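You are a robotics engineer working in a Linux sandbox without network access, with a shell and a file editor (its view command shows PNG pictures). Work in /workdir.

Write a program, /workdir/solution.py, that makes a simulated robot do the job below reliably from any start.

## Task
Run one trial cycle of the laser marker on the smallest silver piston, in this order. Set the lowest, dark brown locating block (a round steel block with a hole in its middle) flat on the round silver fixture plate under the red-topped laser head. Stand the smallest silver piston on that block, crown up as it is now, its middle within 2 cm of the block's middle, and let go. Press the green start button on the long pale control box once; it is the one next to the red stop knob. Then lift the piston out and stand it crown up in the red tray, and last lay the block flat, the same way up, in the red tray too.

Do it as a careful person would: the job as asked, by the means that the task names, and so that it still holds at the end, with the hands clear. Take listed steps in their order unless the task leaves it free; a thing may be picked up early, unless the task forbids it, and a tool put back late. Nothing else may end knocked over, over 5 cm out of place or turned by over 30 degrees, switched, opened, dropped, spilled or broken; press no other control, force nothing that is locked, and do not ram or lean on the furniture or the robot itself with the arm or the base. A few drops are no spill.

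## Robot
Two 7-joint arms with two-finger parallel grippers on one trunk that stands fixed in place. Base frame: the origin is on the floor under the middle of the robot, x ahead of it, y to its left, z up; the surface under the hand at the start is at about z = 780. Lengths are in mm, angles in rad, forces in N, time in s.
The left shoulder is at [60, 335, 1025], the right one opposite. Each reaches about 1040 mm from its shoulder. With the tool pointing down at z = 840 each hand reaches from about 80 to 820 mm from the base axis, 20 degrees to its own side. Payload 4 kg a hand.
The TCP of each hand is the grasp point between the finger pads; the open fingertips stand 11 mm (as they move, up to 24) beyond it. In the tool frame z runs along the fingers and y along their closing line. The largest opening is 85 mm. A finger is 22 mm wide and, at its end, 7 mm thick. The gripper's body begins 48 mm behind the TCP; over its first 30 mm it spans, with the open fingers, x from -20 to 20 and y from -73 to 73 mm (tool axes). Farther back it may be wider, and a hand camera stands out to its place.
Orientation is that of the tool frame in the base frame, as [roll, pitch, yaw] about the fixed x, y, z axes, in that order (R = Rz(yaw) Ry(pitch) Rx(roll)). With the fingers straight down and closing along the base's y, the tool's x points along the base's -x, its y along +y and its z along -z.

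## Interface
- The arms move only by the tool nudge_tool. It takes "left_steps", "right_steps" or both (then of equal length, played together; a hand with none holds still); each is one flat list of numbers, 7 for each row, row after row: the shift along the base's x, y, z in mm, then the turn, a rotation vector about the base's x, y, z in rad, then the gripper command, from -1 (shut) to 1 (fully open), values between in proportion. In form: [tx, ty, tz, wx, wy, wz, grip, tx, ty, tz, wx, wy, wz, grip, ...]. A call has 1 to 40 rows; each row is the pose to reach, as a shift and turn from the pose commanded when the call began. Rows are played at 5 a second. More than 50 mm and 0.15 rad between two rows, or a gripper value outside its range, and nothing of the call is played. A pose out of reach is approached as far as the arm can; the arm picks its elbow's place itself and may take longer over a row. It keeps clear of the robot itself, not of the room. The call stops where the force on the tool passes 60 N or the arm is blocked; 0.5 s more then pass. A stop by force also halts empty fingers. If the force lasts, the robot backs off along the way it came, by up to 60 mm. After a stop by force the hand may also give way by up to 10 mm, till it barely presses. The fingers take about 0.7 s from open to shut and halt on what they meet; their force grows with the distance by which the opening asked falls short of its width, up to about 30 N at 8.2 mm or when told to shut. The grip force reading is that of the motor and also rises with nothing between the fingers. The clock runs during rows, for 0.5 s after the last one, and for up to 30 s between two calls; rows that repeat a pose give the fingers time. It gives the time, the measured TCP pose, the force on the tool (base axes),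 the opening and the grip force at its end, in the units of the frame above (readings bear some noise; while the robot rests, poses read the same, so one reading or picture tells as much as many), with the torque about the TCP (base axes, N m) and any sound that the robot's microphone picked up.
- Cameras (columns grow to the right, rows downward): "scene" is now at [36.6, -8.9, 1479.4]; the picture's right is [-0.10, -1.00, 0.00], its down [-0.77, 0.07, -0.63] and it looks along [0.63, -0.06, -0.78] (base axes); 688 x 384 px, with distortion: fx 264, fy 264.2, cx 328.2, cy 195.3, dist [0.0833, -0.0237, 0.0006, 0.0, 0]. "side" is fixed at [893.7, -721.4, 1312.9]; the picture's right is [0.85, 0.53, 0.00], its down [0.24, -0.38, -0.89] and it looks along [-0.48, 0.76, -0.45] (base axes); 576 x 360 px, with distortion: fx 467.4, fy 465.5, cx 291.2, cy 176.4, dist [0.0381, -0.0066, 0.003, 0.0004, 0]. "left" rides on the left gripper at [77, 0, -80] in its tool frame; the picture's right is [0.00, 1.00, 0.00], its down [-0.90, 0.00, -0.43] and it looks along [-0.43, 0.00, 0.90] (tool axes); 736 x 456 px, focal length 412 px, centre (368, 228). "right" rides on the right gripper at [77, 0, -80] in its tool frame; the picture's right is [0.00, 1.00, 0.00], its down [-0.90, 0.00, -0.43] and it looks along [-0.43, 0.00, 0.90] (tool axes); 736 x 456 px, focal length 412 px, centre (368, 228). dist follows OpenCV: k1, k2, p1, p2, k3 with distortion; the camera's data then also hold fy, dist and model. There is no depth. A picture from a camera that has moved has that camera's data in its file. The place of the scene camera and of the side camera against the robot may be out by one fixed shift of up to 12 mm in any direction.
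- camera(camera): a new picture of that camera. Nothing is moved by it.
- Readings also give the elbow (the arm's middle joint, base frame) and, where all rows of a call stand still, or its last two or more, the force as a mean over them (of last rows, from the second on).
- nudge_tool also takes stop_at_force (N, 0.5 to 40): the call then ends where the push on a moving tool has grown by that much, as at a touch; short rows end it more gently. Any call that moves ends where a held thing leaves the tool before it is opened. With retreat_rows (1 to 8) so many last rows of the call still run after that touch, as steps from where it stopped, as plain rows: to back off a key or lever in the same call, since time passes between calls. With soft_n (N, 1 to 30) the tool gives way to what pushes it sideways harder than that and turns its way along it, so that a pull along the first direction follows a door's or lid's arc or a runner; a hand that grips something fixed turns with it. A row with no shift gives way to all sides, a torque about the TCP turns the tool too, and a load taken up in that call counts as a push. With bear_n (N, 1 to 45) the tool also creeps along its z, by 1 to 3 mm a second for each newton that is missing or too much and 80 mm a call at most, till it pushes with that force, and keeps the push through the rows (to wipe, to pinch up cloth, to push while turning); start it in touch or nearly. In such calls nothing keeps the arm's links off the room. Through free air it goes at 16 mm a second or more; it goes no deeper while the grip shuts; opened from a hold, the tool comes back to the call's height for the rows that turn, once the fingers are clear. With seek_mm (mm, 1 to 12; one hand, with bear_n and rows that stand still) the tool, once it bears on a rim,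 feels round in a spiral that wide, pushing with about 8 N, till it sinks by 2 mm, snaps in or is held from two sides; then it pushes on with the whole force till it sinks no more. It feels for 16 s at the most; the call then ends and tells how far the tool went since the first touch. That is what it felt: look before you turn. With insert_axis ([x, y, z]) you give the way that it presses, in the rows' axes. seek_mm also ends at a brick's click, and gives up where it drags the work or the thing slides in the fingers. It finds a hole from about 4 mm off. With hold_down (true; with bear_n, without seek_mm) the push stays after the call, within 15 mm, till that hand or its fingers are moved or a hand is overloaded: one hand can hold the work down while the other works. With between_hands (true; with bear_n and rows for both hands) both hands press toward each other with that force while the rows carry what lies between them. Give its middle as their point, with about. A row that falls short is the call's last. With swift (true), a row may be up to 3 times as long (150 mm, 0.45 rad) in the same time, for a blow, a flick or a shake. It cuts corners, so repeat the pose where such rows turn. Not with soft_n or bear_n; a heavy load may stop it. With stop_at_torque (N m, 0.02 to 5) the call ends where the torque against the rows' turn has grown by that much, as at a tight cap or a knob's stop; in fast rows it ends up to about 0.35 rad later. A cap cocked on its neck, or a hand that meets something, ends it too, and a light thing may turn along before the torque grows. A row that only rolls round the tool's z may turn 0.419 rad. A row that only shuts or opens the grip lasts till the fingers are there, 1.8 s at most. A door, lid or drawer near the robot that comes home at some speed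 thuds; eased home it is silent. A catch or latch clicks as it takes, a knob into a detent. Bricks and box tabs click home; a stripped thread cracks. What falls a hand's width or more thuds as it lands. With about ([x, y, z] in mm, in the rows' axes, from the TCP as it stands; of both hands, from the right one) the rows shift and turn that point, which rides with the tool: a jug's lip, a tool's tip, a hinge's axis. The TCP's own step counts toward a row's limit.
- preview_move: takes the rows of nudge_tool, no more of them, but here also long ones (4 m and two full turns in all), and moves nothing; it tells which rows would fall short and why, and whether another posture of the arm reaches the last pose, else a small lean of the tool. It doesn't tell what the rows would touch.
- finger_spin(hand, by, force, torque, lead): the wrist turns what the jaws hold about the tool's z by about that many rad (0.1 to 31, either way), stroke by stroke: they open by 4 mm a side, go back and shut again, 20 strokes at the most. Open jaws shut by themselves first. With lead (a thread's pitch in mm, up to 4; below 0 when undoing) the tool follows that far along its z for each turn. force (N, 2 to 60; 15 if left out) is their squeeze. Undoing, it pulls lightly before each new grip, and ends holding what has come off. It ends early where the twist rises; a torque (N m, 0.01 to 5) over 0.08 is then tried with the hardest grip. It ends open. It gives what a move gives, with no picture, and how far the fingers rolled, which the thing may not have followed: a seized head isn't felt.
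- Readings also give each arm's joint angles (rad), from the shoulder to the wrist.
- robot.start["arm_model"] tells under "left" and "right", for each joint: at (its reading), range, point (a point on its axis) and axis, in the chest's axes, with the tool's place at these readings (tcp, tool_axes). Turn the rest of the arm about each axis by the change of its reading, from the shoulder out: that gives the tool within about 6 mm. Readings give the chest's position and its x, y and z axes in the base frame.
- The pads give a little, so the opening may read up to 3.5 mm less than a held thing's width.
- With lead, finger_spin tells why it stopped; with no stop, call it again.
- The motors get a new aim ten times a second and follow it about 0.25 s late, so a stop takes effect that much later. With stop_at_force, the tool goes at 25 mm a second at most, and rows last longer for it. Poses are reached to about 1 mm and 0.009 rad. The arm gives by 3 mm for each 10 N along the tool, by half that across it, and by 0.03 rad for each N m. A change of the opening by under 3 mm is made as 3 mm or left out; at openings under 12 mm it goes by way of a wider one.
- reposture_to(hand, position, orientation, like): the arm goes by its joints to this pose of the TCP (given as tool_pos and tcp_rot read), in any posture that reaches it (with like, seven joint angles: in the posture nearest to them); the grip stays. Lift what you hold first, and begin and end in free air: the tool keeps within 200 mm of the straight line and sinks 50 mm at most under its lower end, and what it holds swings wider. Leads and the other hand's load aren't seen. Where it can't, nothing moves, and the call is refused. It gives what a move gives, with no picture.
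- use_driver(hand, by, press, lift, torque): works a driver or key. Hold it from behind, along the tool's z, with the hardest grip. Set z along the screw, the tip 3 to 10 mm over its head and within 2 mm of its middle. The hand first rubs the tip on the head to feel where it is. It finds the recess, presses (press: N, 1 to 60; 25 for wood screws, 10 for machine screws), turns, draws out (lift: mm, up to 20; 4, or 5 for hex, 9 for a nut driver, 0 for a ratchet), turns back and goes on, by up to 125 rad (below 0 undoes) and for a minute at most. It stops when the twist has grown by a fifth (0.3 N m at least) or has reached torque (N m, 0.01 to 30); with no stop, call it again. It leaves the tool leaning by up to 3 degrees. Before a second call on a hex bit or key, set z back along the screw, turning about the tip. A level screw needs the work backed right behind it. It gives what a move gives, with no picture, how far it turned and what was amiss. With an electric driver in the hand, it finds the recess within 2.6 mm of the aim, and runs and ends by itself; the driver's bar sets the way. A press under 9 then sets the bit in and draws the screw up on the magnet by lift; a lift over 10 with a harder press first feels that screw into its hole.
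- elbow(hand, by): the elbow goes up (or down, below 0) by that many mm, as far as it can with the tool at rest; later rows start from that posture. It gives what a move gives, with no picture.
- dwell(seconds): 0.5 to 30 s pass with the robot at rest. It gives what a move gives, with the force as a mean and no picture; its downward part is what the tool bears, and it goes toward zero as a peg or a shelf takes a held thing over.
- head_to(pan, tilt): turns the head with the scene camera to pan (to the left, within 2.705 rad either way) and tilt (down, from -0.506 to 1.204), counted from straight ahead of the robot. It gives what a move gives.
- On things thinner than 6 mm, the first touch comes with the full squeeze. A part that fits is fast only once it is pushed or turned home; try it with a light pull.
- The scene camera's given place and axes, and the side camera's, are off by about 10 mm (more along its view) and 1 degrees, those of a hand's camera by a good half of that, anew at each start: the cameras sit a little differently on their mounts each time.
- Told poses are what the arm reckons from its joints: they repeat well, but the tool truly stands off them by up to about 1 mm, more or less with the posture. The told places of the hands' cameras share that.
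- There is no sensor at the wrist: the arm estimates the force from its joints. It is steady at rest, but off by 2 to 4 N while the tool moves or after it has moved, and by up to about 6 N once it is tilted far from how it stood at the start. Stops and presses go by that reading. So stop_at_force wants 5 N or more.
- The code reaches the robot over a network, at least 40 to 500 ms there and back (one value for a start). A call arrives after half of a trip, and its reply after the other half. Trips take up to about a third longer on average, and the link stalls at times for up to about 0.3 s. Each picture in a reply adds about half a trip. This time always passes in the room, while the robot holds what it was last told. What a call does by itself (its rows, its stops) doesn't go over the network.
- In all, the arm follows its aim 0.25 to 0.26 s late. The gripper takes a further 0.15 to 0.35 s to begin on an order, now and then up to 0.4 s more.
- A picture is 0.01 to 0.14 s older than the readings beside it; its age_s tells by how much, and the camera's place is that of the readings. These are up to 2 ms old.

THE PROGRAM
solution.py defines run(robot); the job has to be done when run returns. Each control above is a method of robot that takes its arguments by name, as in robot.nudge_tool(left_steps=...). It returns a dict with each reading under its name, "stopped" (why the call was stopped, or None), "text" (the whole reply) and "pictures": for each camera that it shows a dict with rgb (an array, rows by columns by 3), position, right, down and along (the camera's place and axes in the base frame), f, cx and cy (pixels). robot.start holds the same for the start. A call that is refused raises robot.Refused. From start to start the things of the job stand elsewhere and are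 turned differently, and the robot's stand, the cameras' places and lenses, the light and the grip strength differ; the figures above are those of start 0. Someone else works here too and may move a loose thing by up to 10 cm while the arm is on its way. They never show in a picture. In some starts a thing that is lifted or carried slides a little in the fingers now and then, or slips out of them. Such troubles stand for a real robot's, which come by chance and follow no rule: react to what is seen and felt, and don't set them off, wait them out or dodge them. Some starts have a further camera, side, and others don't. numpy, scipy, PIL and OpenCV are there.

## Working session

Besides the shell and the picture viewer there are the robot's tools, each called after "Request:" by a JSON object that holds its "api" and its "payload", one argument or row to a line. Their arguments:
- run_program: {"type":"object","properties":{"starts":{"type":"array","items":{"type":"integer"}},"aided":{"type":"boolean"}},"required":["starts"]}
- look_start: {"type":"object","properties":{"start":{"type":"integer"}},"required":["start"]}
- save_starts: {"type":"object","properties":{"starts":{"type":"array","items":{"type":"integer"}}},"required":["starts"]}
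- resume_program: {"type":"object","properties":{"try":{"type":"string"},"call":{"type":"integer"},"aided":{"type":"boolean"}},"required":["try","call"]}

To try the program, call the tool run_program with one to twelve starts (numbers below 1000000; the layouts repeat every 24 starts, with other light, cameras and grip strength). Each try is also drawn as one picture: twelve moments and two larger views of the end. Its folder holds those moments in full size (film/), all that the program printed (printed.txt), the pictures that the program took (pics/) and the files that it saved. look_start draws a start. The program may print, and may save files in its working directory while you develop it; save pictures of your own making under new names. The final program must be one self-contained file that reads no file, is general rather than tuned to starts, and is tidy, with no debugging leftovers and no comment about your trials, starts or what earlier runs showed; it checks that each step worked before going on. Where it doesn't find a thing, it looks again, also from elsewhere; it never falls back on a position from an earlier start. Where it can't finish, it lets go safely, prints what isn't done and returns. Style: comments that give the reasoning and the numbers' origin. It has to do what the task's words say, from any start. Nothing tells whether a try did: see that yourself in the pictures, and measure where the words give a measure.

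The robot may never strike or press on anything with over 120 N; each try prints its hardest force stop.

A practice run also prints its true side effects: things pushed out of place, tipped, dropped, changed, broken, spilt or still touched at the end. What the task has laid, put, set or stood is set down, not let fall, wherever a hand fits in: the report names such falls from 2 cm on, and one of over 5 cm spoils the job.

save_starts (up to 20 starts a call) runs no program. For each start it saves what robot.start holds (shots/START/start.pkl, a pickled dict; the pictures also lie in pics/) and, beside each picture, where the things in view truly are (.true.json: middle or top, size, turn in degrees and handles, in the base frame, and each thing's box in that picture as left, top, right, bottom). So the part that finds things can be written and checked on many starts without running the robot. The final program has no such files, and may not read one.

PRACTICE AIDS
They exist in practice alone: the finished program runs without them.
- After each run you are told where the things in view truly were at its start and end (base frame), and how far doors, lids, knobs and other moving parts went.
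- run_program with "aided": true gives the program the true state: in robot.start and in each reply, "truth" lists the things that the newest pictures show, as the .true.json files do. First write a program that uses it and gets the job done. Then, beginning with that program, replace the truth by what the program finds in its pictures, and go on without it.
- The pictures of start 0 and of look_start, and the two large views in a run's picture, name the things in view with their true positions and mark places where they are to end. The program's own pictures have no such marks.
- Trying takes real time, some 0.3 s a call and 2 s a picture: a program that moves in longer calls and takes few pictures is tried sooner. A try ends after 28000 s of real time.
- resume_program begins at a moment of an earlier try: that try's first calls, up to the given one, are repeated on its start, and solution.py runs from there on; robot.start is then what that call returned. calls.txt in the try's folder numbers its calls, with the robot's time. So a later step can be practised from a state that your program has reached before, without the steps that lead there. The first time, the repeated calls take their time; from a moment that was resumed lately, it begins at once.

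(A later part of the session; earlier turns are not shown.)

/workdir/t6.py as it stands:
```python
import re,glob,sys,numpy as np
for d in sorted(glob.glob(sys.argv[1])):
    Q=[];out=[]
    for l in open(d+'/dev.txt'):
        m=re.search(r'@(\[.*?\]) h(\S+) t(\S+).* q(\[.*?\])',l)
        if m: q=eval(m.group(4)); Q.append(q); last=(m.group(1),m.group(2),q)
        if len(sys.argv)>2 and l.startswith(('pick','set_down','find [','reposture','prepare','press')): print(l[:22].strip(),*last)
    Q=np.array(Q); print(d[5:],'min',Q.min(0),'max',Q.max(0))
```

```bash
cd /workdir && for r in 009_start27 010_start35 010_start32; do python t6.py runs/$r 1 | sed -n '7,$p' | cut -c1-110; done; grep -E "^play" runs/009_start27/dev.txt | sed -E 's/.*@(\[[^]]*\]) h([^ ]*) .* q(\[[^]]*\]).*/\1 \2 \3/' | tail -42 | head -36
```

```text
prepare []  -> None [608.8, 257.1, 965.3] 0.00 [0.32, 0.33, 0.16, 1.97, 0.26, 0.22, -0.42]
find ['block']  -> [30 [308.2, 182.2, 939.5] -1.76 [-1.09, 0.86, -1.61, 2.23, 0.37, 0.78, 1.07]
pick ['block']  -> Tru [300.3, 151.3, 808.1] -1.84 [-0.71, 0.99, -1.09, 2.36, 0.68, 0.35, 1.03]
set_down [[740.1, 256. [737.4, 256.2, 870.3] 0.01 [0.36, 0.73, 0.34, 1.64, -0.63, 0.21, 0.4]
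find ['block']  -> [74 [609.0, 256.9, 964.9] -0.00 [0.67, 0.37, 0.63, 1.98, -0.52, 0.26, 0.32]
find ['piston']  -> [4 [405.5, 173.4, 939.4] -1.13 [-0.43, 0.21, -0.46, 2.3, -0.97, 0.57, 1.92]
pick ['piston']  -> Tr [419.1, 146.2, 812.0] -1.16 [-0.21, 0.64, -0.35, 2.37, -1.9, 0.38, 2.99]
set_down [[740.6, 256. [738.6, 257.2, 870.2] 0.00 [0.07, 0.73, -0.12, 1.63, -2.35, -0.22, 2.28]
find ['piston']  -> [7 [609.9, 257.8, 965.0] 0.00 [0.02, 0.35, -0.22, 1.95, -2.42, -0.3, 2.3]
find ['start button'] [520.5, -301.3, 938.7] -0.95 [0.67, 0.91, -0.6, 1.12, -2.38, -0.66, 2.69]
press_start []  -> Non [536.0, -321.5, 939.6] -0.95 [0.69, 0.97, -0.62, 0.99, -2.38, -0.73, 2.74]
find ['piston']  -> [7 [609.7, 257.1, 965.4] -0.00 [0.01, 0.35, -0.24, 1.95, -2.4, -0.3, 2.28]
pick ['piston']  -> Tr [741.3, 257.2, 854.5] 0.01 [0.05, 0.76, -0.16, 1.62, -2.19, -0.24, 2.13]
set_down [[421.5, -255 [420.7, -257.5, 868.9] -1.93 [0.93, 0.91, 0.3, 1.25, -1.02, 1.01, 1.75]
find ['piston']  -> [4 [407.1, -229.5, 940.1] -1.05 [1.45, 0.64, 0.71, 1.68, -1.07, 0.5, 0.93]
find ['block']  -> [74 [610.5, 256.9, 964.5] 0.00 [0.98, 0.51, 1.1, 1.98, -1.09, 0.46, 0.82]
pick ['block']  -> Tru [740.2, 256.3, 817.8] 0.01 [0.57, 0.92, 0.71, 1.67, -1.54, 0.38, 1.12]
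set_down [[347.3, -205 [347.0, -205.1, 869.1] -0.64 [1.4, 0.64, 0.22, 1.83, -2.18, -0.27, 1.64]
find ['block']  -> [34 [332.2, -179.0, 940.5] -1.05 [0.77, 0.46, -0.43, 1.92, -2.21, -0.27, 2.24]
find ['piston']  -> [4 [407.9, -230.8, 939.4] -1.02 [0.67, 0.64, -0.55, 1.62, -2.3, -0.42, 2.45]
009_start27 min [-1.48  0.1  -1.61  0.99 -2.72 -0.73 -0.42] max [1.64 1.14 1.1  2.38 0.68 1.56 2.99]
prepare []  -> None [612.4, 309.4, 965.0] 0.00 [0.11, 0.32, 0.08, 1.97, 0.0, 0.21, -0.05]
find ['block']  -> [25 [270.9, 198.3, 940.2] -2.01 [-1.09, 0.74, -1.49, 2.22, 0.14, 0.89, 1.54]
pick ['block']  -> Tru [258.8, 169.2, 807.8] -2.08 [-0.69, 0.94, -1.03, 2.36, 0.42, 0.45, 1.49]
set_down [[744.7, 308. [742.7, 307.3, 870.8] 0.00 [0.3, 0.74, 0.41, 1.64, -0.99, 0.27, 0.82]
find ['block']  -> [74 [614.3, 308.2, 965.0] -0.00 [0.58, 0.38, 0.69, 1.98, -0.84, 0.32, 0.74]
find ['piston']  -> [3 [362.9, 79.2, 940.0] -1.29 [0.32, 0.16, 0.02, 2.32, -1.12, 0.57, 1.93]
pick ['piston']  -> Tr [370.7, 50.7, 812.1] -1.32 [0.42, 0.6, 0.07, 2.39, -1.96, 0.59, 2.87]
set_down [[745.4, 307. [745.3, 306.9, 869.6] 0.00 [-0.05, 0.74, -0.16, 1.62, -2.43, -0.21, 2.44]
find ['piston']  -> [7 [615.2, 306.6, 965.1] 0.00 [-0.23, 0.36, -0.37, 1.95, -2.49, -0.28, 2.49]
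find ['start button'] [520.5, -251.0, 939.9] -0.90 [0.6, 0.81, -0.58, 1.31, -2.34, -0.57, 2.59]
press_start []  -> Non [535.4, -270.0, 939.4] -0.90 [0.62, 0.87, -0.59, 1.2, -2.36, -0.62, 2.64]
find ['piston']  -> [7 [614.7, 306.3, 965.0] -0.00 [-0.2, 0.36, -0.34, 1.96, -2.49, -0.26, 2.48]
pick ['piston']  -> Tr [746.7, 307.1, 852.7] 0.01 [-0.03, 0.76, -0.13, 1.63, -2.32, -0.17, 2.32]
set_down [[347.8, -236 [347.4, -236.3, 869.5] -2.32 [0.84, 0.9, 0.06, 1.22, -0.76, 1.12, 1.9]
find ['piston']  -> [3 [334.7, -210.0, 939.4] -1.12 [1.47, 0.5, 0.54, 1.85, -0.94, 0.34, 0.87]
find ['block']  -> [74 [614.8, 307.6, 964.9] -0.00 [0.72, 0.43, 0.92, 1.98, -1.05, 0.42, 0.92]
pick ['block']  -> Tru [744.6, 306.0, 816.7] 0.01 [0.36, 0.86, 0.51, 1.66, -1.51, 0.3, 1.26]
set_down [[293.9, -164 [293.0, -164.8, 870.1] -0.91 [1.61, 0.56, 0.51, 2.1, -2.39, 0.08, 2.03]
find ['block']  -> [29 [281.0, -137.9, 939.7] -1.11 [0.96, 0.32, -0.2, 2.11, -2.46, -0.11, 2.46]
find ['piston']  -> [3 [333.8, -208.0, 939.8] -1.11 [0.85, 0.5, -0.35, 1.83, -2.45, -0.27, 2.52]
010_start35 min [-1.49  0.1  -1.6   1.2  -2.62 -0.62 -0.37] max [1.68 1.07 0.92 2.4  0.48 1.49 2.89]
prepare []  -> None [665.6, 259.1, 965.1] 0.00 [0.05, 0.45, -0.16, 1.78, 0.53, 0.33, -0.63]
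find ['block']  -> [49 [468.6, 51.8, 940.2] -0.61 [0.48, 0.27, -0.15, 2.17, 0.66, 0.09, -0.65]
pick ['block']  -> Tru [491.2, 33.0, 809.3] -0.58 [0.87, 0.66, 0.36, 2.22, 0.5, -0.38, -0.6]
set_down [[794.6, 256. [793.9, 257.9, 870.6] 0.00 [0.05, 0.83, -0.13, 1.4, 0.53, 0.32, -0.57]
find ['block']  -> [79 [664.5, 255.5, 965.7] 0.00 [0.1, 0.44, -0.1, 1.78, 0.46, 0.33, -0.57]
find ['piston']  -> [4 [434.0, 336.2, 939.9] -0.73 [-1.51, 0.68, -1.48, 2.27, 0.49, 0.39, 0.51]
pick ['piston']  -> Tr [456.0, 315.6, 811.9] -0.78 [-0.96, 0.78, -0.77, 2.36, 0.66, -0.12, 0.52]
set_down [[795.6, 257. [796.5, 258.7, 870.5] 0.00 [0.27, 0.83, 0.27, 1.4, -0.38, 0.32, 0.17]
find ['piston']  -> [7 [664.3, 257.7, 964.4] -0.00 [0.46, 0.45, 0.41, 1.79, -0.31, 0.31, 0.12]
find ['start button'] [571.3, -302.9, 940.1] -0.89 [0.97, 0.91, 0.2, 0.97, -0.24, 0.65, 0.14]
press_start []  -> Non [585.6, -320.9, 940.4] -0.89 [0.96, 0.98, 0.19, 0.82, -0.22, 0.74, 0.11]
find ['piston']  -> [7 [664.9, 259.3, 964.8] -0.00 [0.44, 0.45, 0.39, 1.8, -0.28, 0.3, 0.1]
pick ['piston']  -> Tr [796.3, 258.8, 854.8] 0.01 [0.28, 0.86, 0.27, 1.41, -0.38, 0.29, 0.16]
set_down [[470.8, -205 [469.4, -207.7, 869.9] -1.89 [0.25, 1.1, -0.95, 1.22, 0.31, 0.8, 1.01]
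find ['piston']  -> [4 [453.5, -181.8, 939.8] -0.94 [0.78, 0.55, -0.17, 1.69, 0.22, 0.29, -0.15]
find ['block']  -> [79 [664.4, 258.0, 965.0] 0.01 [0.28, 0.44, 0.16, 1.79, 0.1, 0.3, -0.25]
pick ['block']  -> Tru [795.0, 257.4, 818.5] 0.02 [0.18, 0.9, 0.09, 1.44, 0.09, 0.18, -0.24]
set_down [[393.9, -158 [391.5, -159.1, 869.7] -0.53 [1.57, 0.67, 0.63, 1.89, -0.21, 0.14, -0.42]
find ['block']  -> [39 [376.7, -134.6, 940.0] -0.95 [1.04, 0.39, 0.08, 1.98, -0.16, 0.14, 0.13]
find ['piston']  -> [4 [453.5, -182.3, 940.6] -0.92 [0.96, 0.54, 0.08, 1.69, -0.15, 0.29, 0.14]
010_start32 min [-1.52  0.1  -1.53  0.81 -0.4  -0.38 -0.7 ] max [1.6  1.21 0.67 2.36 0.67 1.43 1.64]
[512.5, 52.2, 841.2] -0.74 [0.81, 0.6, 0.49, 2.17, -2.03, 0.47, 2.19]
[500.7, -41.0, 840.7] -1.09 [0.78, 0.66, 0.37, 1.97, -1.66, 0.53, 2.04]
[493.5, -93.5, 841.3] -1.28 [0.8, 0.72, 0.34, 1.83, -1.46, 0.6, 1.95]
[489.1, -129.2, 841.0] -1.41 [0.81, 0.76, 0.32, 1.72, -1.36, 0.67, 1.91]
[488.7, -130.7, 868.0] -1.41 [0.85, 0.72, 0.38, 1.69, -1.27, 0.71, 1.79]
[470.0, -164.0, 870.8] -1.55 [0.87, 0.76, 0.36, 1.6, -1.19, 0.78, 1.78]
[451.5, -200.2, 870.4] -1.70 [0.88, 0.8, 0.33, 1.48, -1.13, 0.86, 1.78]
[432.0, -234.5, 869.9] -1.85 [0.92, 0.86, 0.33, 1.35, -1.07, 0.96, 1.77]
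[422.9, -255.8, 869.8] -1.92 [0.93, 0.91, 0.32, 1.24, -1.03, 1.03, 1.74]
[420.1, -257.7, 870.0] -1.93 [0.93, 0.9, 0.32, 1.25, -1.03, 1.01, 1.75]
[421.0, -257.5, 822.6] -1.92 [0.92, 0.98, 0.3, 1.26, -1.08, 0.96, 1.83]
[421.8, -257.8, 817.2] -1.93 [0.92, 0.98, 0.29, 1.27, -1.09, 0.94, 1.84]
[420.6, -257.6, 868.8] -1.93 [0.93, 0.91, 0.3, 1.25, -1.02, 1.01, 1.75]
[421.0, -256.6, 897.5] -1.92 [0.93, 0.87, 0.31, 1.22, -0.99, 1.05, 1.69]
[358.0, -182.3, 979.6] -1.05 [1.64, 0.47, 0.85, 1.84, -0.95, 0.5, 0.84]
[407.1, -229.5, 940.1] -1.05 [1.45, 0.64, 0.71, 1.68, -1.07, 0.5, 0.93]
[610.5, 256.9, 964.5] 0.00 [0.98, 0.51, 1.1, 1.98, -1.09, 0.46, 0.82]
[609.8, 256.0, 940.3] 0.01 [0.91, 0.52, 1.0, 2.02, -1.2, 0.38, 0.92]
[609.9, 255.6, 872.2] 0.01 [0.78, 0.64, 0.83, 2.09, -1.81, 0.33, 1.49]
[724.8, 257.1, 871.6] 0.01 [0.64, 0.82, 0.82, 1.7, -1.34, 0.44, 0.94]
[741.0, 256.1, 852.1] 0.01 [0.62, 0.88, 0.8, 1.65, -1.39, 0.45, 0.96]
[740.2, 256.7, 817.9] 0.01 [0.57, 0.92, 0.71, 1.67, -1.53, 0.38, 1.12]
[739.8, 256.1, 867.1] 0.01 [0.63, 0.85, 0.81, 1.64, -1.32, 0.46, 0.9]
[590.8, 256.7, 869.5] 0.02 [0.81, 0.62, 0.83, 2.15, -1.93, 0.32, 1.61]
[539.7, 256.0, 868.6] 0.01 [0.95, 0.6, 0.98, 2.31, -2.08, 0.4, 1.76]
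[494.0, 113.5, 868.5] -0.19 [1.3, 0.59, 0.94, 2.29, -2.15, 0.27, 1.68]
[458.5, 8.6, 868.4] -0.32 [1.42, 0.58, 0.77, 2.18, -2.14, 0.11, 1.59]
[440.3, -46.6, 869.2] -0.39 [1.39, 0.58, 0.6, 2.09, -2.09, -0.0, 1.53]
[426.8, -90.8, 867.9] -0.45 [1.39, 0.6, 0.49, 2.01, -2.27, -0.09, 1.7]
[403.7, -122.8, 868.7] -0.50 [1.41, 0.6, 0.44, 1.97, -2.26, -0.13, 1.68]
[380.5, -156.2, 869.2] -0.56 [1.44, 0.62, 0.39, 1.92, -2.24, -0.17, 1.67]
[357.4, -189.5, 867.4] -0.60 [1.42, 0.64, 0.29, 1.85, -2.26, -0.24, 1.69]
[347.8, -205.0, 869.2] -0.64 [1.44, 0.65, 0.27, 1.83, -2.24, -0.25, 1.69]
[346.6, -205.6, 869.1] -0.63 [1.41, 0.64, 0.24, 1.82, -2.26, -0.26, 1.7]
[346.4, -205.0, 820.5] -0.64 [1.55, 0.77, 0.45, 1.86, -2.17, -0.08, 1.53]
[346.3, -204.7, 814.2] -0.64 [1.57, 0.78, 0.47, 1.87, -2.17, -0.05, 1.51]
```

```bash
cd /workdir && wc -l main.py shim.py && sed -n 1,420p main.py
```

```text
 1107 main.py
   34 shim.py
 1141 total
"""One trial cycle of the laser marker: block on the plate, piston on the block,
start button, piston into the tray, block into the tray.

The left arm does everything and finds everything with its own camera. The laser
head leaves no room for an upright hand, so the hand always leans by TILT, camera
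on top. That also puts the camera almost straight above the grasp point, and a
hand pose is just a position and a heading (the way the fingers point, seen from
above). Lengths are in mm, angles in rad, forces in N, all in the base frame.
"""
from contextlib import suppress
from dataclasses import dataclass

import cv2
import numpy as np
from scipy.optimize import least_squares
from scipy.signal import fftconvolve
from scipy.spatial.transform import Rotation


@dataclass(frozen=True)
class Disc:
    """A thing whose top is a circle, with its catalogue-like measures."""
    name: str
    radius: float
    inner: float          # radius of the hole, bowl or boss in its middle
    usual_top: float      # height at which to look for its top first
    least_score: float    # how clearly it must show (see spot)
    height: float = 0.0
    grip: float = 0.0     # height of the grasp point over its foot
    carried: float = 0.0  # height of its foot over the open bench when carried


BENCH = 780.0
# Both are gripped high, so that the finger links stay above the tray's rim. The squat
# block is carried over everything. The piston would tumble if it fell that far; from 30
# it lands on its foot while its crown is still between the pads.
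BLOCK = Disc('block', 36.0, 7.0, BENCH + 34, 0.40, height=34.0, grip=28.0, carried=60.0)
PISTON = Disc('piston', 28.1, 15.8, BENCH + 48, 0.42, height=48.0, grip=31.0, carried=30.0)
SKIRT = Disc('piston, upside down', 28.1, 0.0, BENCH + 50, 0.55)
PLATE = Disc('fixture plate', 37.3, 11.7, BENCH + 7, 0.20)    # grey on white: faint
BUTTON = Disc('start button', 15.0, 0.0, BENCH + 50, 0.40)

TRAY_HALF = np.array([113.7, 68.4])    # outside of the rim
TRAY_CORNER = 13.5
TRAY_WALL = 9.0                        # from the outside of the rim to the floor's edge
TRAY_FLOOR = BENCH + 4
TRAY_RIM = BENCH + 45

TILT = 0.63
SHOULDER = np.array([60.0, 335.0, 1025.0])
WRIST = 309.5                          # from the grasp point back to the wrist's middle
FULL_OPENING = 85.0

# The lens hangs 269 over the plate and the leaning hand rises 185 over its grasp
# point. The head's housing reaches 65 toward the robot and the hand 45 ahead.
HEADROOM = BENCH + 92
HEAD_FRONT = 130.0
HOVER = BENCH + 160                    # the camera then sees about 350 by 230 of the bench

# Poses (x, y, z, heading) whose pictures overlap and cover the bench within reach.
LOOKOUTS = [(520, 310, 990, 0.0), (585, 310, 990, 0.0), (400, 470, 1010, -1.5),
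            (410, 270, 1010, -1.6), (410, 60, 1020, -1.5), (420, -130, 1030, -1.3),
            (380, -260, 1010, -1.3)]
# Other angles on the same bench, for what glare or the fingers have hidden.
SPARE_LOOKOUTS = [(590, 180, 980, 0.0), (590, 440, 980, 0.0), (480, 20, 1000, -0.6),
                  (480, -220, 1000, -0.8), (260, -330, 990, -1.5), (270, -40, 990, -1.7),
                  (280, 190, 970, -2.2), (300, 420, 970, -1.9), (460, 560, 990, -0.6)]


class Unfinished(Exception):
    """The job cannot go on."""


class Slipped(Exception):
    """What was held has left the fingers."""


class Hindered(Exception):
    """What is held cannot be taken to its place as things are, and has to be put aside."""


def direction(heading):
    return np.array([np.cos(heading), np.sin(heading)])


def at(xy, z):
    return np.array([xy[0], xy[1], z], float)


def apart(a, b):
    """Distance seen from above."""
    return float(np.hypot(a[0] - b[0], a[1] - b[1]))


# ---------------------------------------------------------------- seeing

class View:
    """A hand camera picture; mount is the camera's shift and turn from its told place."""

    def __init__(self, picture, mount):
        self.picture = picture
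        axes = np.array([picture['right'], picture['down'], picture['along']], float)
        self.place = np.array(picture['position'], float) + mount[:3] @ axes
        self.axes = Rotation.from_rotvec(mount[3:]).as_matrix().T @ axes
        self.focal, self.centre = picture['f'], np.array([picture['cx'], picture['cy']])
        self.rgb = picture['rgb']
        self.size = np.array(self.rgb.shape[1::-1])

    def pixels(self, xy, z):
        points = np.concatenate([xy, np.full((*xy.shape[:-1], 1), z)], axis=-1)
        local = (points - self.place) @ self.axes.T
        return local[..., :2] / np.maximum(local[..., 2:], 1e-3) * self.focal + self.centre

    def on_level(self, uv, z):
        """Where the rays through these pixels meet the level z."""
        rays = (uv - self.centre) / self.focal @ self.axes[:2] + self.axes[2]
        return self.place[:2] + rays[..., :2] * (z - self.place[2]) / rays[..., 2:]

    def sample(self, xy, z, blur=0.7):
        """Colours at a 2-D array of places on the level z, and which of them are in view."""
        uv = self.pixels(xy, z).astype(np.float32)
        image = cv2.GaussianBlur(self.rgb.astype(np.float32), (0, 0), blur)
        colour = cv2.remap(image, uv, None, cv2.INTER_LINEAR, borderMode=cv2.BORDER_REPLICATE)
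        return colour, ((uv > 1) & (uv < self.size - 2)).all(axis=-1)

    def plan(self, z, cell):
        """The picture redrawn as a map of the level z, where circles are true circles."""
        corners = self.on_level(np.array([(0, 0), (1, 0), (0, 1), (1, 1)]) * self.size, z)
        spans = zip(corners.min(axis=0), corners.max(axis=0))
        grid = np.dstack(np.meshgrid(*(np.arange(low, high, cell) for low, high in spans)))
        pixels_per_cell = cell * self.focal / (self.place[2] - z)
        return (grid, *self.sample(grid, z, max(0.7, pixels_per_cell / 2)))

    def band(self, centre, z, inner, outer):
        """The colours between two circles."""
        radii = np.linspace(inner, outer, 6)
        colour, seen = self.sample(centre + radii[None, :, None] * SPOKES[:, None, :], z)
        return colour[seen] + 1 if seen.any() else np.ones((1, 3))


SPOKES = direction(np.linspace(0, 2 * np.pi, 96, endpoint=False)).T


def round_shapes(view, disc, z):
    """Places where the edges run like the disc's two concentric circles.

    Only an edge's direction counts (doubled, as a complex number), not its sign or
    strength: the piston's crown is a mirror and shows anything from black to white.
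    """
    cell = disc.radius / 22
    grid, colour, seen = view.plan(z, cell)
    root = np.sqrt(colour)
    slope = cv2.Sobel(root, -1, 1, 0) + 1j * cv2.Sobel(root, -1, 0, 1)
    edge = seen * (slope ** 2).sum(axis=2) / ((np.abs(slope) ** 2).sum(axis=2) + 4.0)  # 4: grain
    offset = np.arange(-32, 33)[None, :] + 1j * np.arange(-32, 33)[:, None]

    def ringness(radius):
        ring = np.exp(-((np.abs(offset) - radius / cell) / 0.8) ** 2)
        ring /= ring.sum()
        match = fftconvolve(edge, ring * np.exp(-2j * np.angle(offset)), 'same').real
        # A third of a circle may lie outside the picture without loss.
        return np.maximum(match, 0) / np.maximum(fftconvolve(seen, ring, 'same'), 0.65)

    scales = np.linspace(0.84, 1.16, 9)    # covers a wrong level and the mount's error
    scores = [np.sqrt(ringness(s * disc.radius) * ringness(s * (disc.inner or disc.radius)))
              for s in scales]
    score, best = np.max(scores, axis=0).astype(np.float32), np.argmax(scores, axis=0)
    peaks = np.argwhere((score >= cv2.dilate(score, np.ones((15, 15)))) & (score > 0.4))
    return [(grid[p], scales[best[p]] * disc.radius, score[p]) for p in map(tuple, peaks)]


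def fit_circle(view, centre, radius, z):
    """Fit to the sharpest edge along each spoke; also tells the share of spokes that agree."""
    for window in (2.5, 1.2):
        radii = radius + np.arange(-window, window + 0.01, 0.2)
        colour, seen = view.sample(centre + radii[None, :, None] * SPOKES[:, None, :], z)
        edge = np.linalg.norm(np.gradient(np.sqrt(colour), axis=1), axis=2).argmax(axis=1)
        seen = seen.all(axis=1)
        used = seen & (edge > 0) & (edge < len(radii) - 1)
        if used.sum() < 24:
            return centre, radius, 0.0
        terms = np.c_[SPOKES, np.ones(len(SPOKES))][used]
        offsets, change = radii[edge][used] - radius, np.zeros(3)
        for scale in (3, 2, 1, 1, 0.5, 0.5, 0.4, 0.4):    # stray spokes lose their say
            weight = 1 / (1 + ((offsets - terms @ change) / scale) ** 2)
            change = np.linalg.lstsq(terms * weight[:, None], offsets * weight, rcond=None)[0]
        centre, radius = centre + change[:2], radius + change[2]
    return centre, radius, (np.abs(offsets - terms @ change) < 0.6).sum() / max(seen.sum(), 60)


def is_red(colour):
    return colour[..., 0] > 1.55 * colour[..., 1:].max(axis=-1) + 8    # brown stays under 1.35


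def is_grey(colour):
    return colour.max(axis=-1) < 1.3 * colour.min(axis=-1)             # leaves room for a cast


def colours_fit(view, disc, centre, radius, z):
    face = view.band(centre, z, radius * disc.inner / disc.radius + 3, radius - 3)
    surround = view.band(centre, z, radius + 5, radius + 14)
    around = np.median(surround, axis=0)
    red, green, blue = middle = np.median(face, axis=0)
    if disc is BLOCK:
        return 1.06 * green < red < 1.5 * green and red > 1.05 * blue
    if disc in (PISTON, SKIRT):
        # The bowl of a large piston is as big as this crown, but lies in a pale ring.
        in_pale_ring = (is_grey(surround) & (surround.mean(axis=1) > middle.mean())).mean() > 0.7
        return is_grey(face).mean() > 0.7 and np.percentile(face, 85) > 90 and not in_pale_ring
    if disc is PLATE:
        return is_grey(middle) and is_grey(around) and around.mean() >= middle.mean() > 80
    beside_stop_knob = is_red(view.band(centre, z, 50, 95)).mean() > 0.02
    return green > 1.25 * max(red, blue) and is_grey(around) and beside_stop_knob


def spot(view, disc, z, near=None):
    """The middle of the disc's top, looked for about the level z, or None.

    The true level follows from how large the circle appears. With near, only a
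    circle within 15 of that place counts, and it may be a fainter one.
    """
    found, least = None, disc.least_score * (1.0 if near is None else 0.6)
    for centre, radius, score in round_shapes(view, disc, z):
        centre, radius, share = fit_circle(view, centre, radius, z)
        nearer = 1.0 if disc is PLATE else disc.radius / radius    # its edge is too soft for that
        top = view.place + (at(centre, z) - view.place) * nearer
        if (score * share > least and (near is None or apart(top, near) < 15)
                and colours_fit(view, disc, centre, radius, z)):
            found, least = top, score * share
    return found


def spot_standing(view, disc):
    """Like spot, at any level where the disc can stand."""
    top = spot(view, disc, disc.usual_top)
    if top is None and disc is PISTON:
        top = spot(view, disc, PLATE.usual_top + BLOCK.height + disc.height)
    return top if top is not None and top[2] > disc.usual_top - 30 else None    # not on the floor


def spot_fallen_piston(view):
    """A grasp point on a piston lying on its side and the heading of its crown, or None.

    It is known by its ring grooves: three thin dark lines, 4.9 apart, on grey. The
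    middle one is 12.4 from the crown and 35.6 from the foot.
    """
    level, cell = BENCH + 2 * PISTON.radius - 4, 0.61    # the grooves are then 8 cells apart
    grid, colour, seen = view.plan(level, cell)
    light = np.where(seen & is_grey(colour), colour.mean(axis=2), 0).astype(np.float32)
    side = int(np.hypot(*light.shape))
    best = (0.0, None, None)
    for heading in np.arange(0, np.pi, np.pi / 48):
        to_plan = np.c_[direction(heading), direction(heading + np.pi / 2)]
        to_plan = np.c_[to_plan, np.array(light.shape[::-1]) / 2 - to_plan.sum(axis=1) * side / 2]
        turned = cv2.warpAffine(light, to_plan, (side, side), flags=cv2.INTER_LINEAR | cv2.WARP_INVERSE_MAP)
        lands = np.minimum(np.roll(turned, 4, axis=1), np.roll(turned, -4, axis=1))
        dark = np.clip((lands - turned) / (0.2 * lands + 10), -1, 1) * (lands > 60)
        line = cv2.blur(dark, (1, int(50 / cell)))
        score = np.minimum.reduce([np.roll(line, shift, axis=1) for shift in (-8, 0, 8)])
        if score.max() > best[0]:
            row, column = np.unravel_index(score.argmax(), score.shape)
            best = (score.max(), grid[0, 0] + cell * (to_plan @ (column, row, 1)), heading)
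    score, groove, heading = best
    if score < 0.28 or is_grey(view.band(groove, level, 2, 11)).mean() < 0.8:
        return None

    def step_at(along):
        places = (groove + np.array([along - 3, along + 3])[:, None, None] * direction(heading)
                  + np.linspace(-16, 16, 17)[None, :, None] * direction(heading + np.pi / 2))
        return np.abs(np.diff(np.sqrt(view.sample(places, level)[0]), axis=0)).mean()

    if step_at(12.4) + step_at(-35.6) < step_at(-12.4) + step_at(35.6):    # where the metal ends
        heading += np.pi
    # On the solid ring belt, and 2 above the axis to keep the fingertips off the bench.
    return at(groove - 5 * direction(heading), BENCH + PISTON.radius + 2), heading


def spot_upturned_piston(view):
    """A grasp point on a piston that stands on its crown and any easy heading, or None."""
    top = spot(view, SKIRT, SKIRT.usual_top)
    # Larger pistons would seem to be much nearer; a crown shows at least a trace of its bowl.
    if (top is None or abs(top[2] - SKIRT.usual_top) > 15
            or spot(view, PISTON, top[2], near=top) is not None):
        return None
    return top - (0, 0, 18), bearing(top)


def fit_mount(sightings, top):
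    """The mount's error that makes all sightings of the resting block agree, and the misfit."""
    def misfit(unknown):
        errors = []
        for picture, outline in sightings:
            xy = View(picture, unknown[:6]).on_level(outline, BLOCK.usual_top)
            centre = xy.mean(axis=0)
            errors += [*(centre - unknown[6:]),
                       np.linalg.norm(xy - centre, axis=1).mean() - BLOCK.radius]
        # The last terms hold what the sightings leave open near zero.
        return np.r_[errors, unknown[:3] / 25, unknown[3:6] / 0.04]

    fit = least_squares(misfit, np.r_[np.zeros(6), top[:2]], x_scale=[1] * 3 + [0.003] * 3 + [1] * 2)
    return fit.x[:6], np.abs(fit.fun[:-6]).max()


def in_tray_axes(xy, tray):
    """A tray is (x, y, heading of its long side)."""
    return (xy - tray[:2]) @ np.c_[direction(tray[2]), direction(tray[2] + np.pi / 2)]


def tray_gap(xy, tray):
    """Distance to the outside of the rim, negative within."""
    over = np.abs(in_tray_axes(xy, tray)) - (TRAY_HALF - TRAY_CORNER)
    return (np.linalg.norm(np.maximum(over, 0), axis=-1)
            + np.minimum(over.max(axis=-1), 0) - TRAY_CORNER)


def hidden(view, uv, load=None):
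    """Which pixels the fingers (lower corners of the picture) or their load may cover."""
    covered = (uv[..., 1] > 270) & (np.abs(uv[..., 0] - view.centre[0]) > 100)
    if load is not None:
        disc, top = load
        covered |= np.linalg.norm(view.on_level(uv, top[2]) - top[:2], axis=-1) < disc.radius + 5
    return covered


def red_map(view, cell, load=None):
    """A map at the rim's level: its places, which are red, and which surely are not."""
    grid, colour, seen = view.plan(TRAY_RIM, cell)
    seen &= ~hidden(view, view.pixels(grid, TRAY_RIM), load)
    return grid, seen & is_red(colour), seen & ~is_red(colour)


def spot_tray(view):
    """The tray's pose (or None), and whether enough of its outline showed to be sure of it."""
    cell = 4.0
    grid, red, other = red_map(view, cell)
    if red.sum() * cell ** 2 < 5000:    # a sixth of the tray, thrice the stop knob
        return None, False
    local = np.dstack(np.meshgrid(*[np.arange(-33, 34) * cell] * 2))
    fits = []
    for heading in np.arange(0, np.pi, np.pi / 36):
        shape = tray_gap(local, np.array([0, 0, heading])) < 0
        score = fftconvolve(1.0 * red - other, shape, 'same')
        fits.append((score.max(), *grid.reshape(-1, 2)[score.argmax()], heading))
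    tray = np.array(max(fits)[1:])

    mask = is_red(cv2.GaussianBlur(view.rgb, (0, 0), 1)).astype(np.uint8)
    contours = cv2.findContours(mask, cv2.RETR_EXTERNAL, cv2.CHAIN_APPROX_NONE)[0]
    uv = max(contours, key=cv2.contourArea)[::3, 0]
    uv = uv[((uv > 2) & (uv < view.size - 3)).all(axis=1) & ~hidden(view, uv)]
    if len(uv) < 30:
        return tray, False
    # From the side the outline takes in the outer wall, which draws in by 6 at its foot.
    levels = [(view.on_level(uv, TRAY_RIM - 45 * down), 6 * down) for down in (0, 0.5, 1)]

    def misfit(pose):
        return np.min([tray_gap(xy, pose) + inset for xy, inset in levels], axis=0)

    for scale in (6, 1.5):
        tray = least_squares(misfit, tray, loss='cauchy', f_scale=scale, x_scale=(1, 1, 0.01)).x
    on_outline = np.abs(misfit(tray)) < 3
    local = in_tray_axes(levels[0][0][on_outline], tray)
    # Two sides alone could be either corner; three fix the pose.
    sides = [((sign * local[:, k] > TRAY_HALF[k] - 4)
              & (np.abs(local[:, 1 - k]) < TRAY_HALF[1 - k] - TRAY_CORNER)).sum() > 10
             for k in (0, 1) for sign in (-1, 1)]
    return tray, on_outline.mean() > 0.6 and sum(sides) >= 3


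def tray_has_moved(view, tray, load, control_box):
    """Whether its rim is missing where it should show, or red shows where it should not."""
    grid, red, other = red_map(view, 2.0, load)
    gap = tray_gap(grid, tray)
    rim = (gap > -9) & (gap < -3)
    on_bench = view.on_level(view.pixels(grid, TRAY_RIM), BENCH)    # the wall's foot shows too
    outside = ((gap > 8) & (gap < 110) & (tray_gap(on_bench, tray) > 8)
               & (control_box(on_bench) > 0))                       # the stop knob is red
    return (other & rim).sum() > 40 + (red & rim).sum() / 3 or (red & outside).sum() > 100


# ---------------------------------------------------------------- moving

def hand_axes(heading, tilt=TILT):
    """The tool's x, y and z as columns."""
    x = at(np.cos(tilt) * direction(heading), np.sin(tilt))
    z = at(np.sin(tilt) * direction(heading), -np.cos(tilt))
    return np.c_[x, np.cross(z, x), z]


def bearing(place):
    return np.arctan2(place[1] - SHOULDER[1], place[0] - SHOULDER[0])


def unwrapped(heading, place):
    """The same heading, counted the way the wrist has to roll to it from straight out."""
    return bearing(place) + (heading - bearing(place) + np.pi) % (2 * np.pi) - np.pi


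def hand_balls(opening):
    """The hand as balls (x, y, z, radius) in the tool frame."""
    half = opening / 2
    out = np.sqrt(57.5 ** 2 - (half - 5.7) ** 2) - 44.2    # the pads swing out as they close
    balls = [(77, 0, -85, 22), (0, 0, -135, 46), (0, 0, -190, 46)]    # camera, wrist
    for side in (-1, 1):
        balls += [(x, side * (half + 4), z + out, 5) for x in (-7, 7) for z in (7, -8, -22)]
        for x in (-14, 0, 14):                             # links and body
            balls += [(x, side * (half + 11), out - 34, 6), (x, side * (half + 25), out - 40, 6),
                      (x, side * (half / 2 + 46), -60, 6), (x, side * 66, -85, 6)]
        balls += [(-57, side * 12, z, 5) for z in (-83, -110)]    # box under the wrist
    return np.array(balls)


def clearance(place, axes, opening, obstacles):
    """The hand's least gap to obstacles, each a (distance seen from above, top level)."""
    balls, least = hand_balls(opening), np.inf
    points = balls[:, :3] @ axes.T + place
    for distance, top in obstacles:
        beside, above = distance(points[:, :2]), points[:, 2] - top
        gap = np.where((beside > 0) & (above > 0), np.hypot(beside, above), np.maximum(beside, above))
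        least = min(least, (gap - balls[:, 3]).min())
    return least
```

```bash
cd /workdir && sed -n 420,800p main.py
```

```text
    return least


def wrist_reach(place, tilt):
    """How near to and how far from the shoulder, seen from above, the wrist may be.

    It has to be 290 to 712 from the shoulder (elbow folded, stretched), and 360 from
    where the 421 long upper arm would end if upright: there the shoulder flips over.
    """
    rise = place[2] + WRIST * np.cos(tilt) - SHOULDER[2]
    return (np.sqrt(max(290 ** 2 - rise ** 2, 360 ** 2 - (421 - rise) ** 2, 0)),
            np.sqrt(712 ** 2 - rise ** 2))


class Arm:
    """The left arm with its leaning hand."""

    def __init__(self, robot):
        self.robot = robot
        self.reply = robot.start
        self.tilt = TILT
        self.opening = FULL_OPENING
        self.held = None
        self.wrist_limit = np.inf    # how far ahead the wrist may go

    @property
    def place(self):
        return np.array(self.reply['left_tool_pos'], float)

    @property
    def axes(self):
        return Rotation.from_euler('xyz', self.reply['left_tcp_rot']).as_matrix()

    @property
    def heading(self):
        return unwrapped(np.arctan2(self.axes[1, 0], self.axes[0, 0]), self.place)

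    @property
    def width(self):
        return self.reply['left_width']

    def at_ease(self, place, heading, tilt):
        wrist = place - WRIST * hand_axes(heading, tilt)[:, 2]
        nearest, farthest = wrist_reach(place, tilt)
        return nearest < apart(wrist, SHOULDER) < farthest and wrist[0] < self.wrist_limit

    def headings(self, place, tilt=TILT):
        """The range of easy headings at a place. For near things the wrist swings out to the left."""
        lever, distance = WRIST * np.sin(tilt), apart(place, SHOULDER)
        nearest, farthest = wrist_reach(place, tilt)

        def angle(cosine):
            return np.arccos(np.clip(cosine, -1, 1))

        least, most = (angle((distance ** 2 + lever ** 2 - reach ** 2) / (2 * distance * lever))
                       for reach in (nearest, farthest))
        # Little is allowed toward the trunk, and it fades out so that paths have no jump.
        inward = -least if least > 0 else min(most, 0.6, (distance - lever - nearest) / 80)
        turn = min(angle((place[0] - self.wrist_limit) / lever), 2.7)
        low, high = np.clip(bearing(place) + np.array([-most, inward]), -turn, turn)
        return low, high

    def reposture(self, place, heading, tilt=TILT):
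        """Take a pose with all joints well within their ranges."""
        like = [-bearing(place), 0.4, 0.0, 2.0, 0.0, 1.2 - 1.8 * tilt, bearing(place) - heading]
        orientation = Rotation.from_matrix(hand_axes(heading, tilt)).as_euler('xyz')
        self.reply = self.robot.reposture_to(
            hand='left', position=[float(v) for v in place], orientation=orientation.tolist(),
            like=[float(v) for v in like])
        self.tilt = tilt

    def nudge(self, rows, **guard):
        """Play rows of (shift, turn); True unless stopped."""
        steps = np.c_[rows, np.full(len(rows), 2 * self.opening / FULL_OPENING - 1)]
        self.reply = self.robot.nudge_tool(left_steps=steps.ravel().tolist(), **guard)
        stopped = self.reply['stopped'] or ''
        if self.held and ('left the tool' in stopped or not self.grips()):
            self.held = None
            raise Slipped
        return not stopped

    def play(self, way, **guard):
        """Go through (x, y, z, heading, tilt) poses; True unless stopped.

        Rows are the difference to the measured pose, which makes up for any sag.
        """
        for first in range(0, len(way), 40):
            rows = [[*(pose[:3] - self.place),
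                     *Rotation.from_matrix(hand_axes(*pose[3:]) @ self.axes.T).as_rotvec()]
                    for pose in way[first:first + 40]]
            if not self.nudge(rows, **guard):
                return False
        return True

    def way(self, corners, step, heading=None):
        """Poses along straight legs, turning evenly but always within easy reach."""
        corners = np.array([self.place, *corners])
        run = np.r_[0, np.cumsum(np.linalg.norm(np.diff(corners, axis=0), axis=1) + 1e-3)]
        fine = np.c_[np.array([np.interp(np.linspace(0, run[-1], 200), run, c) for c in corners.T]).T,
                     np.linspace(self.heading, self.heading if heading is None else heading, 200),
                     np.linspace(np.arcsin(self.axes[2, 0]), self.tilt, 200)]
        if self.tilt == TILT:
            fine[1:, 3] = [np.clip(pose[3], *self.headings(pose[:3])) for pose in fine[1:]]
        change = np.diff(fine, axis=0)
        rows = np.maximum(np.linalg.norm(change[:, :3], axis=1) / step,
                          np.linalg.norm(change[:, 3:], axis=1) / 0.11)    # a row may turn 0.15
        rows = np.r_[0, np.cumsum(rows + 1e-9)]
        marks = np.linspace(0, rows[-1], int(np.ceil(rows[-1])) + 1)[1:]
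        return np.array([np.interp(marks, rows, c) for c in fine.T]).T

    def feel(self, goal, force, step):
        """Move gently until something is touched; True if it was."""
        return not self.play(self.way([goal], step), stop_at_force=force)

    def move(self, *corners, heading=None, tilt=None, step=30.0):
        """Move through free air (30 a row is 150 mm/s) and make sure of arriving."""
        self.tilt = self.tilt if tilt is None else tilt
        for attempt in range(4):
            way = self.way(corners, step, heading)
            if not self.play(way) and 'force' in self.reply['stopped']:
                break
            askew = Rotation.from_matrix(hand_axes(*way[-1, 3:]) @ self.axes.T).magnitude()
            if np.linalg.norm(self.place - way[-1, :3]) < 3 and askew < 0.04:
                return
            corners = corners[-1:]
            # Short twice: a joint is at its end. Unwinding it takes room.
            if attempt == 1 and self.place[2] > HEADROOM + 20:
                self.reposture(self.place, self.heading, self.tilt)
        raise Unfinished(f'the hand did not get to {np.round(corners[-1])}')

    def jaws(self, opening):
        self.opening = opening
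        self.nudge(np.zeros((2, 6)))

    def grips(self):
        """Whether something keeps the fingers apart; neither thing is under 40 across."""
        return self.width > 40


def park_right_arm(robot):
    """Up and out to its own side, clear of the tray, the button and the left arm."""
    shift = np.array([330.0, -680.0, 1200.0]) - robot.start['right_tool_pos']
    count = max(int(np.linalg.norm(shift) / 30), 5)
    rows = [np.r_[shift * share, 0, 0, -0.47 * share, 1]
            for share in np.linspace(0, 1, count + 1)[1:]]
    robot.nudge_tool(right_steps=np.concatenate(rows).tolist())


# ---------------------------------------------------------------- the job

class Job:
    def __init__(self, robot):
        self.robot = robot
        self.arm = Arm(robot)
        self.mount = np.zeros(6)
        self.tops = {}          # the middle of each disc's top, as last seen
        self.tray = None
        self.tray_moved = False
        self.hang = None        # from the grasp point to the middle of the held thing's foot
        self.placed = {}        # where block and piston have been set down and seen to stand
        self.piston_handled = False
        self.pressed = False

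    # ---- getting about

    def head_front(self):
        """Beyond this x the hand has to stay low."""
        return self.tops[PLATE][0] - HEAD_FRONT if PLATE in self.tops else np.inf

    def go(self, goal, heading=None):
        """Move the empty hand; under the laser head it goes in and out low and straight."""
        arm, front = self.arm, self.head_front()
        if goal[0] > front + 5:
            goal = at(goal, min(goal[2], HEADROOM))
            if arm.place[0] <= front + 5:
                self.go(at((front, goal[1]), max(goal[2], min(arm.place[2], HOVER))), heading)
                arm.move(at((front, goal[1]), goal[2]))
            arm.move(goal, heading=heading, step=15)
            return
        if arm.place[0] > front + 5:
            arm.move(at(arm.place, HEADROOM - 2), step=15)
            arm.move(at((front, arm.place[1]), HEADROOM - 2), step=20)
        if arm.place[2] < HEADROOM + 20 and goal[2] > HEADROOM + 20:
            arm.move(at(arm.place, HEADROOM + 25), step=20)
        arm.move(goal, heading=heading)

    def stand_off(self, xy, z, ahead, heading=None):
        """A hand pose from which xy lies so far ahead, outside the laser head's zone."""
        if xy[0] > self.head_front():
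            return at((min(xy[0] - ahead, self.head_front()), xy[1]), z), 0.0
        heading = bearing(xy) if heading is None else heading
        for _ in range(3):    # place and easy heading depend on each other
            place = at(xy[:2] - ahead * direction(heading), z)
            heading = np.clip(heading, *self.arm.headings(place))
        return place, heading

    def control_box(self, xy):
        """Distance to the control box, which runs to the right from 45 left of the button."""
        beyond = (xy - self.tops[BUTTON][:2]) * (-1, 1) - (55, 45)
        return np.linalg.norm(np.maximum(beyond, 0), axis=-1)

    def obstacles(self, but, hollow_tray=False):
        """What stands about on the bench's front, as (distance seen from above, top level)."""
        def tray(xy):
            gap = tray_gap(xy, self.tray) - 100 * self.tray_moved    # as far as it may have gone
            return np.abs(gap + TRAY_WALL / 2) - TRAY_WALL / 2 if hollow_tray else gap

        found = [(tray, TRAY_RIM), (self.control_box, BUTTON.usual_top)]
        for disc in (BLOCK, PISTON):
            if disc is not but and disc in self.tops:
                found.append((lambda xy, top=self.tops[disc], radius=disc.radius:
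                              np.linalg.norm(xy - top[:2], axis=-1) - radius, self.tops[disc][2]))
        return found

    def room(self, xy, disc):
        """The gap that a disc held at xy leaves to the nearest obstacle; 20 is for the fingers."""
        return min(distance(xy[:2]) for distance, _ in self.obstacles(but=disc)) - disc.radius - 20

    def best_heading(self, disc, grasp, opening):
        """The heading that leaves the hand most room at a grasp point, and a mark for it."""
        obstacles = self.obstacles(but=disc, hollow_tray=True)
        low, high = self.arm.headings(grasp)
        low_above, high_above = self.arm.headings(grasp + (0, 0, 65))
        low, high = max(low, low_above), min(high, high_above)
        easy = 0.0 if grasp[0] > self.head_front() else bearing(grasp)
        marks = []
        for heading in np.linspace(min(low, high), high, 30):
            room = clearance(grasp, hand_axes(heading), opening, obstacles)
            marks.append((min(room, 12) - 2 * abs(heading - easy), heading))
        mark, heading = max(marks)
        return heading, mark

    # ---- finding

    def look(self):
        return View(self.robot.camera(camera='left')['pictures']['left'], self.mount)

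    def load(self):
        """The held disc and the middle of its top."""
        disc = self.arm.held
        return disc, self.arm.place + self.hang + (0, 0, disc.height)

    def sight(self, view, disc):
        """A disc's top (or None) and None; for the fallen piston a grasp point and a heading."""
        top = spot_standing(view, disc)
        if top is None and disc is PISTON and self.piston_handled:
            return spot_fallen_piston(view) or spot_upturned_piston(view) or (None, None)
        return top, None

    def survey(self, lookout):
        """Note, roughly, whatever is still missing and shows from this lookout."""
        self.go(at((min(lookout[0], self.head_front()), lookout[1]), lookout[2]), lookout[3])
        view = self.look()
        for disc in (BLOCK, PISTON, PLATE, BUTTON):
            top = None if disc in self.tops else self.sight(view, disc)[0]
            if top is not None:
                self.tops[disc] = top
        if self.tray is None:
            self.tray = spot_tray(view)[0]

    def search(self, name, measure, last_seen=None):
        """Measure a thing where it is thought to be; failing that, look for it, nearby first."""
        lookouts = LOOKOUTS + SPARE_LOOKOUTS
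        if last_seen is not None:
            lookouts = sorted(lookouts, key=lambda lookout: apart(lookout, last_seen))
        if measure():
            return
        for lookout in lookouts:
            self.survey(lookout)
            if measure():
                return
        raise Unfinished(f'the {name} was not found')

    def find(self, disc):
        """Measure the middle of a disc's top from close by. A fallen piston is stood up first."""
        def measure():
            misses = 0
            for _ in range(8):
                if disc not in self.tops or misses == 2:
                    break
                guess = self.tops[disc]
                ahead, height = ((30, HOVER), (0, HOVER + 50))[misses]
                if guess[0] > self.head_front():
                    height += 25    # seen from before the laser head, the fixture is far ahead
                self.go(*self.stand_off(guess, height, ahead, self.near_heading(guess)))
                top, crown = self.sight(self.look(), disc)
                if top is None:
                    misses += 1
                    continue
                self.tops[disc] = top
                if apart(top, guess) < 30:    # else it was seen too much from the side
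                    if crown is None:
                        return True
                    self.stand_up(top, crown)
            self.tops.pop(disc, None)
            return False

        self.search(disc.name, measure, self.tops.get(disc))
        return self.tops[disc]

    def near_heading(self, xy):
        """Keep the heading when already close by, to save needless turning."""
        return self.arm.heading if apart(self.arm.place, xy) < 100 else None

    def measure_tray(self):
        """Look at the tray from above until three of its sides show."""
        for height in (980, 1010, 1040):
            if self.tray is None:
                return False
            self.go(*self.stand_off(self.tray, height, 60))
            tray, sure = spot_tray(self.look())
            if tray is not None:
                self.tray = tray
            if sure:
                return True
        self.tray = None
        return False

    def find_tray(self):
        self.search('red tray', self.measure_tray, self.tray)
        self.tray_moved = False

    def calibrate(self):
        """Learn how the camera really sits by seeing the block from five poses.

        Turning the hand tells a shift of the camera from a shift of the block, and
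        rising tells a tilt from a shift. If the sightings disagree, the block was
        moved or misread in between, and all are taken anew.
        """
        for _ in range(4):
            top = self.find(BLOCK)
            low, high = self.arm.headings(at(top, HOVER))
            first = min(high, max(bearing(top), low + 1.3))
            second = max(low, first - 1.3)
            sightings = []
            for heading, rise, ahead, aside in ((first, 0, 60, 60), (first, -45, 20, 0),
                                                (second, -45, 20, 0), (second, 0, 60, -60),
                                                (second, 50, 40, 0)):
                xy = top[:2] + aside * direction(heading + np.pi / 2)
                self.go(*self.stand_off(xy, HOVER + rise, ahead, heading))
                view = self.look()
                seen = spot(view, BLOCK, BLOCK.usual_top)
                if seen is not None:
                    outline = view.pixels(seen[:2] + BLOCK.radius * SPOKES[::8], seen[2])
                    sightings.append((view.picture, outline))
            if len(sightings) >= 4:
                mount, misfit = fit_mount(sightings, top)
                if misfit < 2.0:    # the arm itself is only true to about 1
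                    self.mount = mount
                    return
        raise Unfinished('the hand camera could not be calibrated')

    def prepare(self):
        park_right_arm(self.robot)
        self.arm.reposture(LOOKOUTS[0][:3], LOOKOUTS[0][3])
        for lookout in LOOKOUTS:
            if len(self.tops) < 4 or self.tray is None:
                self.survey(lookout)
        self.arm.wrist_limit = self.find(PLATE)[0] - 172    # wrist clear of the laser head
        self.calibrate()
        self.find(PISTON)
        self.find_tray()
        self.find(BUTTON)
        self.arm.wrist_limit = self.find(PLATE)[0] - 172

    # ---- handling

    def pick(self, disc):
        """Grip a disc that has just been found; False if it is not there after all."""
        arm, top = self.arm, self.tops[disc]
        below_top = np.array([0, 0, disc.height - disc.grip])
        heading, _ = self.best_heading(disc, top - below_top, FULL_OPENING)
        self.go(at(top[:2] - 15 * direction(heading), top[2] + 50), heading)
        top = spot(self.look(), disc, top[2], near=top)
        if top is None:
            return False
        self.tops[disc] = top
        arm.move(at(top, min(arm.place[2], top[2] + 28)), step=15)    # fingertips 12 above it
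        if arm.feel(top - below_top, force=10, step=6):
            return False
        # A last look, so as not to close on a thing that has been moved meanwhile.
```

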